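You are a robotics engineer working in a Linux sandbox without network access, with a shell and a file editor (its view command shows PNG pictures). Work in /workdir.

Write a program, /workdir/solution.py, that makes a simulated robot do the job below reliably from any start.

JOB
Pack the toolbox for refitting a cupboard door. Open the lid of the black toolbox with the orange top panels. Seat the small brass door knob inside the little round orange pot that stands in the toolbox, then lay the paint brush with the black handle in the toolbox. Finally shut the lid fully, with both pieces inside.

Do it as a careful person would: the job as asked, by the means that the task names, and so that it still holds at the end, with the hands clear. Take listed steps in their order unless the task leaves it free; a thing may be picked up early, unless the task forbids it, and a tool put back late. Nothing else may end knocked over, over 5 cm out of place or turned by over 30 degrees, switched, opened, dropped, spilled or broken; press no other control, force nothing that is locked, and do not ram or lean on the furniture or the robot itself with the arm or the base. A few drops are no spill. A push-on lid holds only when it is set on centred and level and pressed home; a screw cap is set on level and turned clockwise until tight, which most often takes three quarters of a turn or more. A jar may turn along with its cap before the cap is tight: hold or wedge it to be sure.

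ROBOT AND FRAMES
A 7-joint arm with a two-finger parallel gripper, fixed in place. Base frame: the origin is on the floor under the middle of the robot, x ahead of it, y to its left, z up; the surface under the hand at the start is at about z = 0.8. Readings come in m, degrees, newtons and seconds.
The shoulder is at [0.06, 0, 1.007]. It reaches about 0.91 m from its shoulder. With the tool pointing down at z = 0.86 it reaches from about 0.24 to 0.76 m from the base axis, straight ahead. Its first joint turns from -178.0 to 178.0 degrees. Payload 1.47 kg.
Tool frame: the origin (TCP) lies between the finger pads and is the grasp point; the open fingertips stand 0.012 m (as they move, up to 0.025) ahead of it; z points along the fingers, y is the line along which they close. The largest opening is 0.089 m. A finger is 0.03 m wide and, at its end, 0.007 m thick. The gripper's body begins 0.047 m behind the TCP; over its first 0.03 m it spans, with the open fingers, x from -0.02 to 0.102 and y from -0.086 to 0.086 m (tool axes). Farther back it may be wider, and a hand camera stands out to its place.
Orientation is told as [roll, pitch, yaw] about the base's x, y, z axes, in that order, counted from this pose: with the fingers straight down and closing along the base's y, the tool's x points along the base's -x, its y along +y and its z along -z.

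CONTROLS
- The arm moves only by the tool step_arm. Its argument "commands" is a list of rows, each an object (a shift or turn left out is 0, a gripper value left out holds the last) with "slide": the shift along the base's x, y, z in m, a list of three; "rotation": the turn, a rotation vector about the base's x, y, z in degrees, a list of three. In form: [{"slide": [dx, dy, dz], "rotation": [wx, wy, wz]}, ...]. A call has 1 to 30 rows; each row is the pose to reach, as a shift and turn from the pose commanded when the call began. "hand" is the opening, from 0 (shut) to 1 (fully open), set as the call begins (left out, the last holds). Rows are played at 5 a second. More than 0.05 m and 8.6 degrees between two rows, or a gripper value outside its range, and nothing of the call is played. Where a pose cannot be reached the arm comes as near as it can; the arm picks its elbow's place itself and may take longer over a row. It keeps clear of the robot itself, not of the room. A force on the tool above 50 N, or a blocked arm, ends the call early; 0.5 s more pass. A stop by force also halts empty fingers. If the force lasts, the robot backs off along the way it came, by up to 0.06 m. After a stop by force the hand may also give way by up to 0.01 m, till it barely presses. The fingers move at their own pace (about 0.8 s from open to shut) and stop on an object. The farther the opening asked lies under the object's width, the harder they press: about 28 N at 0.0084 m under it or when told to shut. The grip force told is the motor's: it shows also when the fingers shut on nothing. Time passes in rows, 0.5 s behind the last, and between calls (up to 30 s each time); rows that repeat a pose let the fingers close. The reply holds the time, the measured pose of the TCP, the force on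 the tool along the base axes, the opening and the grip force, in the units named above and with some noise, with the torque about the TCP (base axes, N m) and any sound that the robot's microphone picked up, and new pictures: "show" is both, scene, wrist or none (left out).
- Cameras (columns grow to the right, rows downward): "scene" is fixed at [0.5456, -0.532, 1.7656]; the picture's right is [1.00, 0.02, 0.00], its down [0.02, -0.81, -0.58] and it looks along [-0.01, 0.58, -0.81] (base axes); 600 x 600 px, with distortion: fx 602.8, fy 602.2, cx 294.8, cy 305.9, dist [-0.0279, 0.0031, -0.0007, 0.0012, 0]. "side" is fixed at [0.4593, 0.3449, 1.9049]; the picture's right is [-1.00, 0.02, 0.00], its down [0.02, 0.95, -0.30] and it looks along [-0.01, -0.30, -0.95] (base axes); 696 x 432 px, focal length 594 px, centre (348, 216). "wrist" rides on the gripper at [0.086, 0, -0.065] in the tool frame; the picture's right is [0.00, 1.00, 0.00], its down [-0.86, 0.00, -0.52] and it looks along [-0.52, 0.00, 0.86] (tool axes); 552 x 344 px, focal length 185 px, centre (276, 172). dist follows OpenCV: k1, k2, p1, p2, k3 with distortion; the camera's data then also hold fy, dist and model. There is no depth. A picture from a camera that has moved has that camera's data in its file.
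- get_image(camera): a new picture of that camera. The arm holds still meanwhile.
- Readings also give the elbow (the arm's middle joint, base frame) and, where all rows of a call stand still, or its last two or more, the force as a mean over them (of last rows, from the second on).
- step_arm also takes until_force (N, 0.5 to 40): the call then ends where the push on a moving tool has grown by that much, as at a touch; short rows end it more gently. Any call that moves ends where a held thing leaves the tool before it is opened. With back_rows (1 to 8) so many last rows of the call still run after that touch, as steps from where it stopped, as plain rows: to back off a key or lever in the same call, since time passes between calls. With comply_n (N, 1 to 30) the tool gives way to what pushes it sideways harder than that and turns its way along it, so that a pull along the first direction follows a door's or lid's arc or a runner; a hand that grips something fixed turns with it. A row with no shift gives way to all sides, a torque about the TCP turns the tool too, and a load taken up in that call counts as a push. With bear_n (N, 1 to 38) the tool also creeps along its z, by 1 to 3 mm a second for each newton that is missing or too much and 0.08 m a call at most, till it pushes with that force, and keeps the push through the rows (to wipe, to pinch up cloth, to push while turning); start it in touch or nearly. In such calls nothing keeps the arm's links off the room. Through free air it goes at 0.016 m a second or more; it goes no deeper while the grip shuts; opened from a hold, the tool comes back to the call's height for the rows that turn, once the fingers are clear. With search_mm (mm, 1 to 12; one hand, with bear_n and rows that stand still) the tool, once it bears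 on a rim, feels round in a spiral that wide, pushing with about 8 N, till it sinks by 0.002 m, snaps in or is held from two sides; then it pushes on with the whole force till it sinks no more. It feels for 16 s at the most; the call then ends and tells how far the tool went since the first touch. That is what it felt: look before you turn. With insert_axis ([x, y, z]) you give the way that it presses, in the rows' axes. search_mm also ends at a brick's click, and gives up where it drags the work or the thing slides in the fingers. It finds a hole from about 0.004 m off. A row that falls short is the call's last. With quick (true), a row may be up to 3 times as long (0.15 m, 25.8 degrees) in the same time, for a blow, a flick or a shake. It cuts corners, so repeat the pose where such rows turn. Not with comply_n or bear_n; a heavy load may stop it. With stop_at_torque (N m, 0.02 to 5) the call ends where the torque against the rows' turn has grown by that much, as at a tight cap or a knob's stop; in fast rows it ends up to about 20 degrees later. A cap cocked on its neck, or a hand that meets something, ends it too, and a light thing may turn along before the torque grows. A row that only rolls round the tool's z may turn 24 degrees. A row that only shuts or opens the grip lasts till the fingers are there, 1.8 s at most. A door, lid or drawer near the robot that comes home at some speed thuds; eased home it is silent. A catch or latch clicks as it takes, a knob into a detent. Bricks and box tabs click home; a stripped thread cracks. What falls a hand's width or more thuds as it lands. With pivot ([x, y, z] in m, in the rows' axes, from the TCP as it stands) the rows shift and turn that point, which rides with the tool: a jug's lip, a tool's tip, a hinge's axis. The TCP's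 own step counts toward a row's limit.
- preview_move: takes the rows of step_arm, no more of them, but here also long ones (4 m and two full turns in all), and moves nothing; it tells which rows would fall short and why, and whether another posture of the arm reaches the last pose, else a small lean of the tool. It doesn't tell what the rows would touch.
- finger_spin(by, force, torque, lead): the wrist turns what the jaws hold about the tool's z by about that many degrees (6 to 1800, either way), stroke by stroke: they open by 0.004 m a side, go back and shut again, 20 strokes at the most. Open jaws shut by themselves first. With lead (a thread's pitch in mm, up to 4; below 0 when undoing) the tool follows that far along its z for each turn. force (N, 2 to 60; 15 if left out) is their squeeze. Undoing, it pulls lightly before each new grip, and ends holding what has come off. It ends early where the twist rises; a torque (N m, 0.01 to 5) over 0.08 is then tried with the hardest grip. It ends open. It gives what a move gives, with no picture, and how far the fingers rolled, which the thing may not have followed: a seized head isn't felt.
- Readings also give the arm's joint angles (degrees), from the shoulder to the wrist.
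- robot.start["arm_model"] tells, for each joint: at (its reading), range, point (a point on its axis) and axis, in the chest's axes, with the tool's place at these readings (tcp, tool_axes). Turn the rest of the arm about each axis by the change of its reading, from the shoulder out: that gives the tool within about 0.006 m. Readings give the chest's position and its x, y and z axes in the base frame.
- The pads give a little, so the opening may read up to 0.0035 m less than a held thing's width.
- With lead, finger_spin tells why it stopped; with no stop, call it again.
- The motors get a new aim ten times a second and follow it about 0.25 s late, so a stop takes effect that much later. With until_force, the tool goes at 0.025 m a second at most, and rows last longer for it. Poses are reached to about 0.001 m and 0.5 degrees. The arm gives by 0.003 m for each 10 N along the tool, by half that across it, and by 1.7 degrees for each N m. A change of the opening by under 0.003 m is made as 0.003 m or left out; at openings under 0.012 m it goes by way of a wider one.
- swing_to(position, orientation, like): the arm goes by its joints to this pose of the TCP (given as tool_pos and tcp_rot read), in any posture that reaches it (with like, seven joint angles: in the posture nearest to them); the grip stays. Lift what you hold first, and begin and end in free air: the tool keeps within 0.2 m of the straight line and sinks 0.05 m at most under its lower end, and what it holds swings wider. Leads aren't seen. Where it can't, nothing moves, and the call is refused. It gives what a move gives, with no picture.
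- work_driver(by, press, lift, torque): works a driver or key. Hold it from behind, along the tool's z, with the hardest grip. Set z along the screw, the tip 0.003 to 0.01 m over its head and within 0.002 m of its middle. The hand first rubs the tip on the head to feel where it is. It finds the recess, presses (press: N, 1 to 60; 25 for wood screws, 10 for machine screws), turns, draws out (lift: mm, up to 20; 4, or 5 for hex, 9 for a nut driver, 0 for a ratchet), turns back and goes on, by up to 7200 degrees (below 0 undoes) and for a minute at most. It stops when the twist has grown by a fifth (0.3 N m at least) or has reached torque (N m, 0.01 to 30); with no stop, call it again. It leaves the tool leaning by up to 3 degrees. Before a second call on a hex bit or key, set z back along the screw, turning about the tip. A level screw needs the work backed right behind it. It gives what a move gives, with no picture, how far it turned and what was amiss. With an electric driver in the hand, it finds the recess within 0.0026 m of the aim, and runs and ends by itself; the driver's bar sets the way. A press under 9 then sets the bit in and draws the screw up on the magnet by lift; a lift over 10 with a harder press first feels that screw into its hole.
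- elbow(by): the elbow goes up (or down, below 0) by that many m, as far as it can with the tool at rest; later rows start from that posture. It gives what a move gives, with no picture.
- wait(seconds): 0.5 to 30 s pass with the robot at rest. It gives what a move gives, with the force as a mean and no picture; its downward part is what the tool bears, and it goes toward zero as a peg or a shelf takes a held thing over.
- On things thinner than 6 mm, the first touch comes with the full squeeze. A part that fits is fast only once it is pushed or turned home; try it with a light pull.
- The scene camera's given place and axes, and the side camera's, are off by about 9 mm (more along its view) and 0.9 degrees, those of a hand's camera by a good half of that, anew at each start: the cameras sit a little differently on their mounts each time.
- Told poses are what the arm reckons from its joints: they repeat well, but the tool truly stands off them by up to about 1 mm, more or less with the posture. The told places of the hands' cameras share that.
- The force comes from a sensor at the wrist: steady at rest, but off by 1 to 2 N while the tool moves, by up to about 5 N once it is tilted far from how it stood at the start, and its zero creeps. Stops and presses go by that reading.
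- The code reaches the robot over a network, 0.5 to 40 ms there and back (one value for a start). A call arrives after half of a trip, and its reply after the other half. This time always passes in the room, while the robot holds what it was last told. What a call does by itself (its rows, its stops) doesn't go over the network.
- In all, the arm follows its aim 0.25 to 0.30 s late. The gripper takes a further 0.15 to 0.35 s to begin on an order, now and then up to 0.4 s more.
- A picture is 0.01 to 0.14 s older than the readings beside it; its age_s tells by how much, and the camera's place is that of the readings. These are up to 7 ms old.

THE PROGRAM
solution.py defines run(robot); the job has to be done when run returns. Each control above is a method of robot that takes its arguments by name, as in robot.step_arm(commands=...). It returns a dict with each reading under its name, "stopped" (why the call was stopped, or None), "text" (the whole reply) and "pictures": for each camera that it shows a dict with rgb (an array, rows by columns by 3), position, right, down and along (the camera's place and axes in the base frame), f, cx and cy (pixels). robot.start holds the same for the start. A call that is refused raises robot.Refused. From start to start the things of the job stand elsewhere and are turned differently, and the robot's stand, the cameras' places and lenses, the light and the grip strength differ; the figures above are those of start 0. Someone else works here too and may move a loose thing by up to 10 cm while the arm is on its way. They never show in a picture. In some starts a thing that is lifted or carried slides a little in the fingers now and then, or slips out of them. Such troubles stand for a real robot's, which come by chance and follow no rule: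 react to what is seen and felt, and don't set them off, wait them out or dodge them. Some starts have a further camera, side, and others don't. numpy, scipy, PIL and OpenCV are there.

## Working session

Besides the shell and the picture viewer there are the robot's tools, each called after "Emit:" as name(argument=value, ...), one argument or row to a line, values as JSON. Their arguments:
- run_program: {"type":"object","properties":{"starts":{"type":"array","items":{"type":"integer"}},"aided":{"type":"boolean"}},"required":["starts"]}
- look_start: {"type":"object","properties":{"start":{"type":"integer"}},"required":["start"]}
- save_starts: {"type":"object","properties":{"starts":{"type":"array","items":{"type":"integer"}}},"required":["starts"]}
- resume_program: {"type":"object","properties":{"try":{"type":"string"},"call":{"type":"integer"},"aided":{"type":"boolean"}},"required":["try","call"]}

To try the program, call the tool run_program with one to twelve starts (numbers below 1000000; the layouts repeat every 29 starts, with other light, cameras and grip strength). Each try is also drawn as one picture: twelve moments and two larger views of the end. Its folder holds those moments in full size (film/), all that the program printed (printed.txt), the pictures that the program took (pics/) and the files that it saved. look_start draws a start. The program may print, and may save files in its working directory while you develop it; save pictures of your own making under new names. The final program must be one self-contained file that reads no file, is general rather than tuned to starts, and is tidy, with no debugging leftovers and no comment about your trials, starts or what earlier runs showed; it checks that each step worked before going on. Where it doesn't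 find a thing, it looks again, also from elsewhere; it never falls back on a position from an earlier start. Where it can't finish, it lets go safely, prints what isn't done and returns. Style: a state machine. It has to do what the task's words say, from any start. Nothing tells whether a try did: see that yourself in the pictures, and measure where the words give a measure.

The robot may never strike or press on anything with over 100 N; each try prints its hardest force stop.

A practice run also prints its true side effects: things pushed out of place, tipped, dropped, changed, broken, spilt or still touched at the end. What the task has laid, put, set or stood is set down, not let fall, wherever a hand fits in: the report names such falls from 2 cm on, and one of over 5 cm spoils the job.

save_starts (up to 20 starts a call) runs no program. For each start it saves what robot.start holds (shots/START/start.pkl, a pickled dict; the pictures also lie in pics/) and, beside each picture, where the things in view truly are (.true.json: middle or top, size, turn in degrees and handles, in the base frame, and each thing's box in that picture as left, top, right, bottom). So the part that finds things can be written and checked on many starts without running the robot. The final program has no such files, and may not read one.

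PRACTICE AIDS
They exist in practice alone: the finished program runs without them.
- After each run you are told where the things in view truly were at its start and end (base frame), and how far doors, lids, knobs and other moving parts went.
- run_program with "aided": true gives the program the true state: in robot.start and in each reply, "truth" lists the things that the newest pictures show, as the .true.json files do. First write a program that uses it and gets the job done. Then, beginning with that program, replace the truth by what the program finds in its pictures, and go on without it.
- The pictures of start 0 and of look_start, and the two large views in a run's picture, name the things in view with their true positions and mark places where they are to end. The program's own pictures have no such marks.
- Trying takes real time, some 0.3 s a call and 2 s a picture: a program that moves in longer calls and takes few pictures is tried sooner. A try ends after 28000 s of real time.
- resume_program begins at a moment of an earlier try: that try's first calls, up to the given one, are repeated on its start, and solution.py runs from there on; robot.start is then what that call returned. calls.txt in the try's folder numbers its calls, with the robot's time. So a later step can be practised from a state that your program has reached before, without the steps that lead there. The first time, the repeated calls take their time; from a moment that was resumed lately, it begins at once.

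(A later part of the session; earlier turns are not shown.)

```bash
cd /workdir/runs; ls 045_start505 | head; head -5 045_start505/calls.txt | cut -c1-250; echo; for d in 04[345]_start*; do echo "$d: $(grep -c 'slipped\|left the tool' $d/printed.txt) slip, $(grep -c 'did not get hold' $d/printed.txt) miss; other: $(grep -v 'slipped\|left the tool\|did not get hold\|packed and shut' $d/printed.txt | tr '\n' '|') stops: $(grep -ioE 'blocked|thud|refused' $d/calls.txt | sort | uniq -c | tr '\n' ' ')"; done
cd /workdir/my; cat > t90.py <<'E'
import glob, cv2, numpy as np, os
slid={0,1,5,8,9,12,17,21,23,24,27}
ims=[]
for d in sorted(glob.glob('/workdir/runs/04[345]_start*'), key=lambda d:int(d.split('start')[1])):
    s=int(d.split('start')[1]); p=sorted(glob.glob(d+'/pics/*_wrist.png'))
    k=-4-3*(s%29 in slid)-3*(s==494)
    im=np.hstack([cv2.imread(p[i])[20:290,90:460] for i in (k-1,k)]); im=cv2.resize(im,None,fx=.66,fy=.66,interpolation=cv2.INTER_AREA)
    im=(255*(im/255.)**0.65).astype('u1')
    cv2.putText(im,str(s),(5,20),0,.7,(0,255,255),2); ims.append(im)
while len(ims)%3: ims.append(ims[0]*0)
rows=[np.hstack(ims[i:i+3]) for i in range(0,len(ims),3)]
cv2.imwrite('v1.png',np.vstack(rows[:5])); cv2.imwrite('v2.png',np.vstack(rows[5:]))
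E
python t90.py
```

```text
calls.txt
film
film.png
pics
printed.txt
solution.py
1 1.7 s swing_to
2 3.2 s swing_to
3 4.8 s swing_to
4 6.3 s swing_to
5 6.3 s get_image

043_start493: 1 slip, 0 miss; other:  stops: 
043_start495: 0 slip, 0 miss; other:  stops: 
043_start516: 0 slip, 1 miss; other:  stops: 
043_start517: 3 slip, 0 miss; other:  stops: 
043_start518: 1 slip, 0 miss; other:  stops: 
043_start519: 0 slip, 0 miss; other:  stops: 
043_start520: 1 slip, 1 miss; other:  stops: 
043_start521: 0 slip, 0 miss; other:  stops: 
044_start494: 0 slip, 0 miss; other: slide_box: the toolbox does not turn| stops: 
044_start496: 0 slip, 0 miss; other:  stops: 
044_start497: 2 slip, 0 miss; other:  stops: 
044_start498: 0 slip, 1 miss; other:  stops: 
044_start499: 0 slip, 0 miss; other:  stops: 
044_start500: 0 slip, 0 miss; other:  stops: 
044_start501: 0 slip, 0 miss; other:  stops: 
044_start502: 0 slip, 0 miss; other:  stops: 
044_start503: 2 slip, 0 miss; other:  stops: 
044_start504: 1 slip, 1 miss; other:  stops: 
045_start505: 0 slip, 0 miss; other:  stops: 
045_start506: 0 slip, 1 miss; other:  stops: 
045_start507: 0 slip, 1 miss; other:  stops: 
045_start508: 0 slip, 0 miss; other:  stops: 
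045_start509: 0 slip, 0 miss; other:  stops: 
045_start510: 0 slip, 0 miss; other:  stops: 
045_start511: 0 slip, 0 miss; other:  stops: 
045_start512: 0 slip, 1 miss; other:  stops: 
045_start513: 0 slip, 0 miss; other:  stops: 
045_start514: 0 slip, 0 miss; other:  stops: 
045_start515: 0 slip, 0 miss; other:  stops: 
```

View /workdir/my/v1.png

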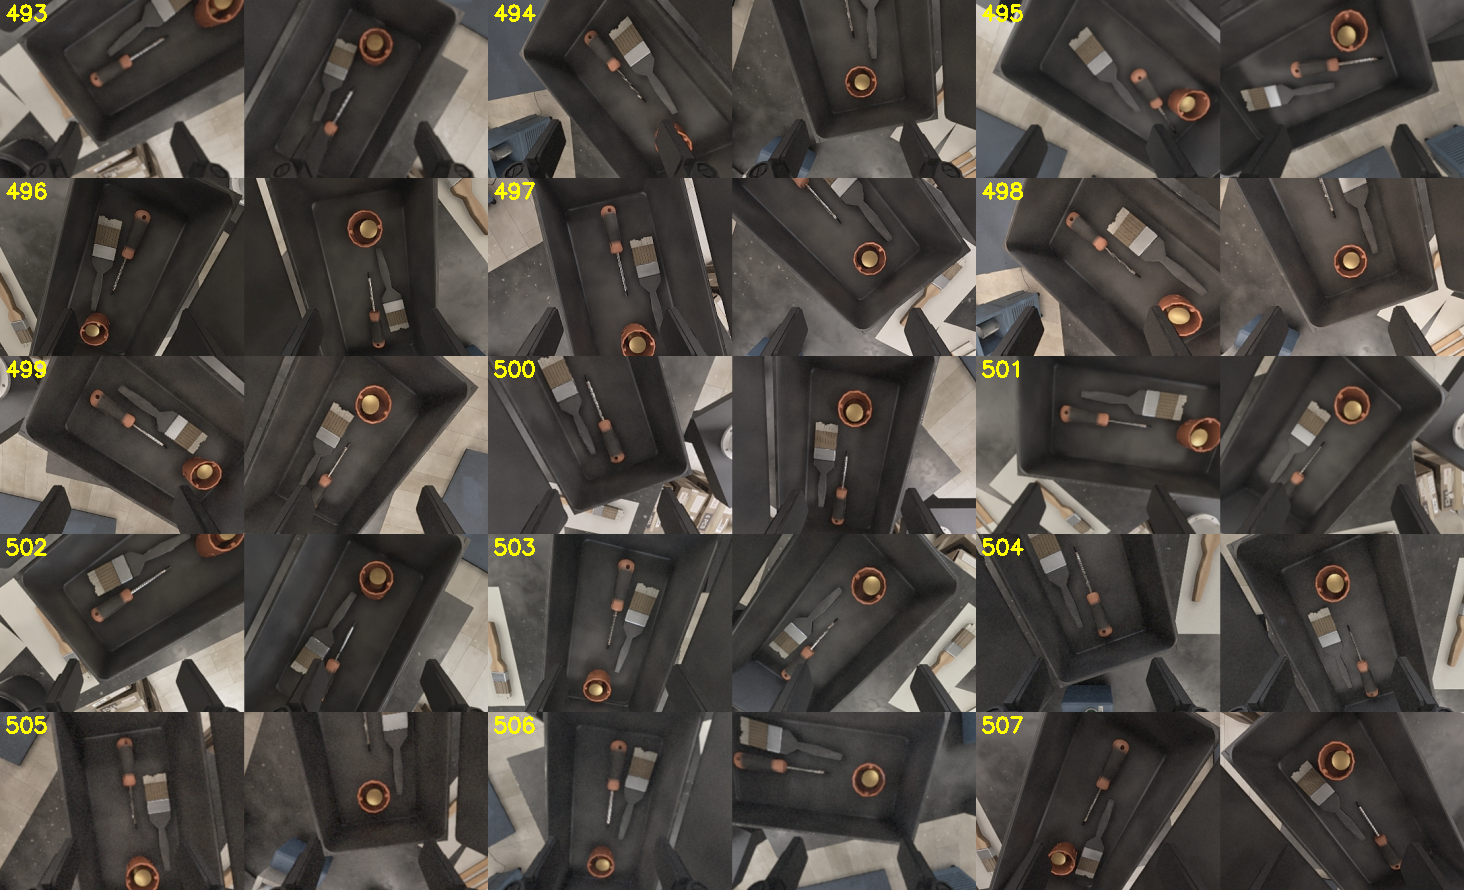

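View /workdir/my/v2.png

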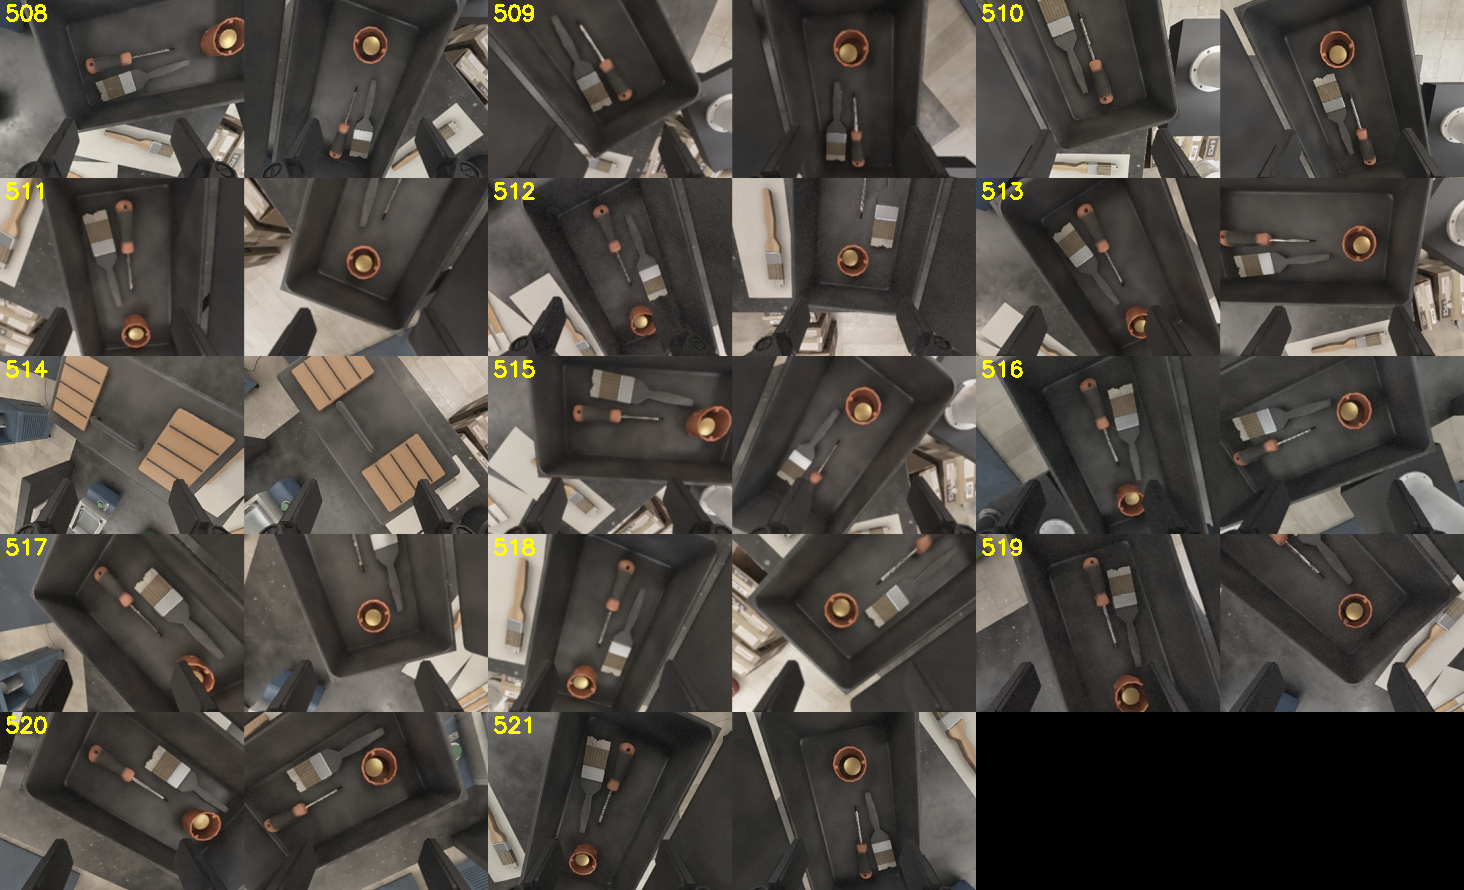

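View /workdir/runs/045_start514/film.png

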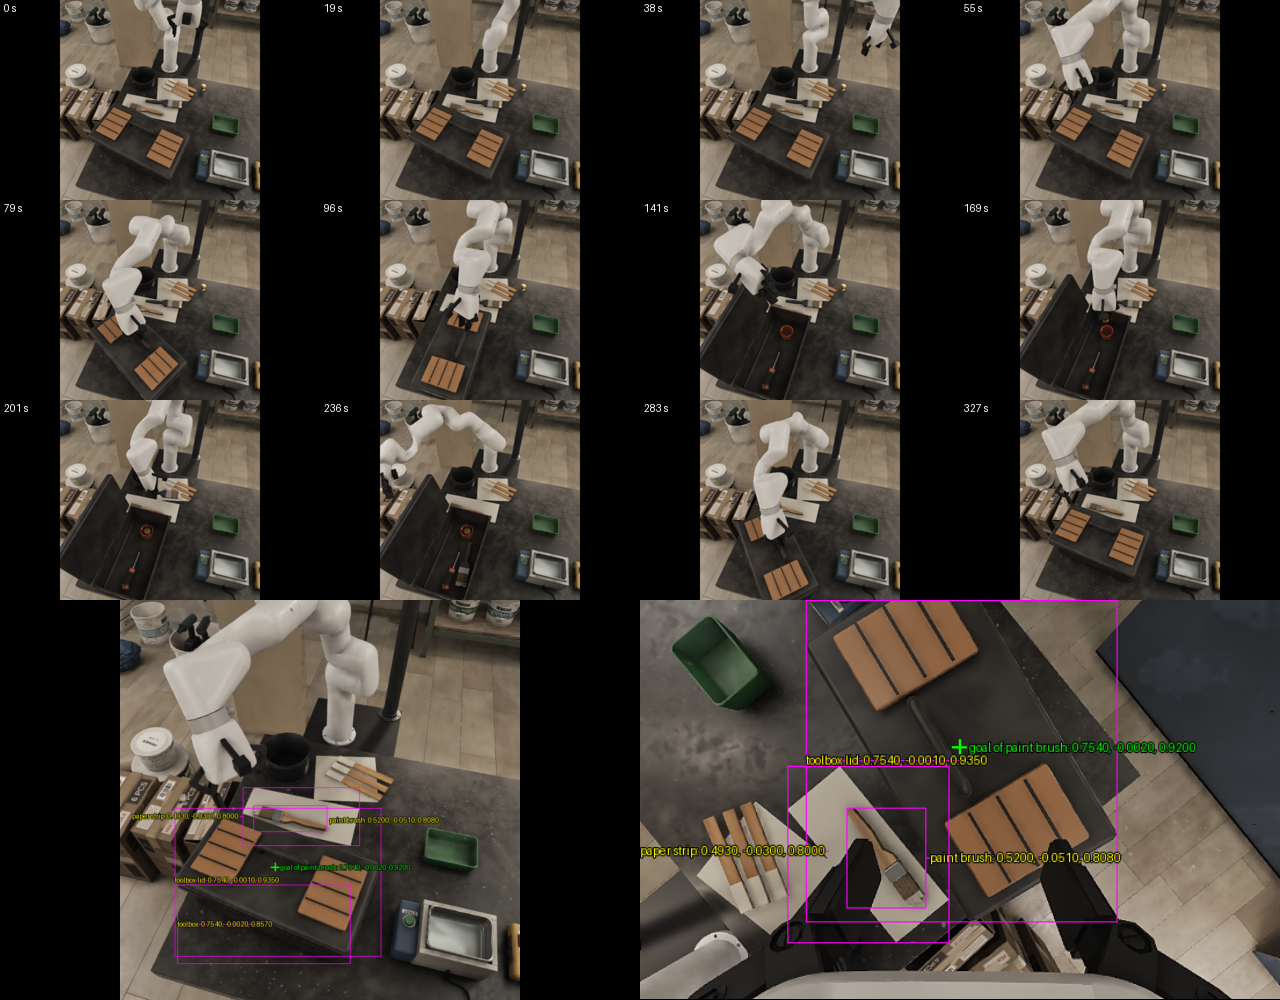

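```bash
cd /workdir; for d in runs/04[345]_start*; do cmp -s $d/solution.py solution.py || echo "differs $d"; done; grep -nE 'open\(|pickle|truth|imread|imwrite|np\.load|np\.save|TODO|DEV|layout|trial|earlier run|start [0-9]' solution.py; grep -nE '^(import|from) ' solution.py; grep -n 'print(' solution.py; python my/lint.py 2>/dev/null || (cd my; python lint.py)
```

```text
826:        trial = model(chosen)
827:        gaps = [((view.project(trial.on_lid(local)) - pixels) * normal).sum(1)
2:import copy
3:from collections import Counter
5:import cv2
6:import numpy as np
7:from scipy import ndimage, sparse
8:from scipy.optimize import least_squares
9:from scipy.sparse.csgraph import dijkstra
10:from scipy.spatial.transform import Rotation
1751:                print("%s: given up after too many attempts" % name)
1756:                print("%s: %s" % (name, setback))
1759:                print("%s: %s" % (name, reason))
1800:        print("Not done: %s." % ", ".join(undone) if undone else "The toolbox is packed and shut.")
1862:            print("the pot was not found")
1892:        print("%s was not found" % piece.name)
1926:                print("%s is out of reach" % piece.name)
2056:            print("shut_lid: %s" % setback)
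2118:            print("the pot cannot be stood up")
unused top ['run']
unused attrs set()
unused arg softened {'lift'}
unused arg warm_patch {'outside'}
unused arg recheck {'first'}
unused arg recheck {'box', 'grey'}
lines 2205 longest 124 over 130: []
```

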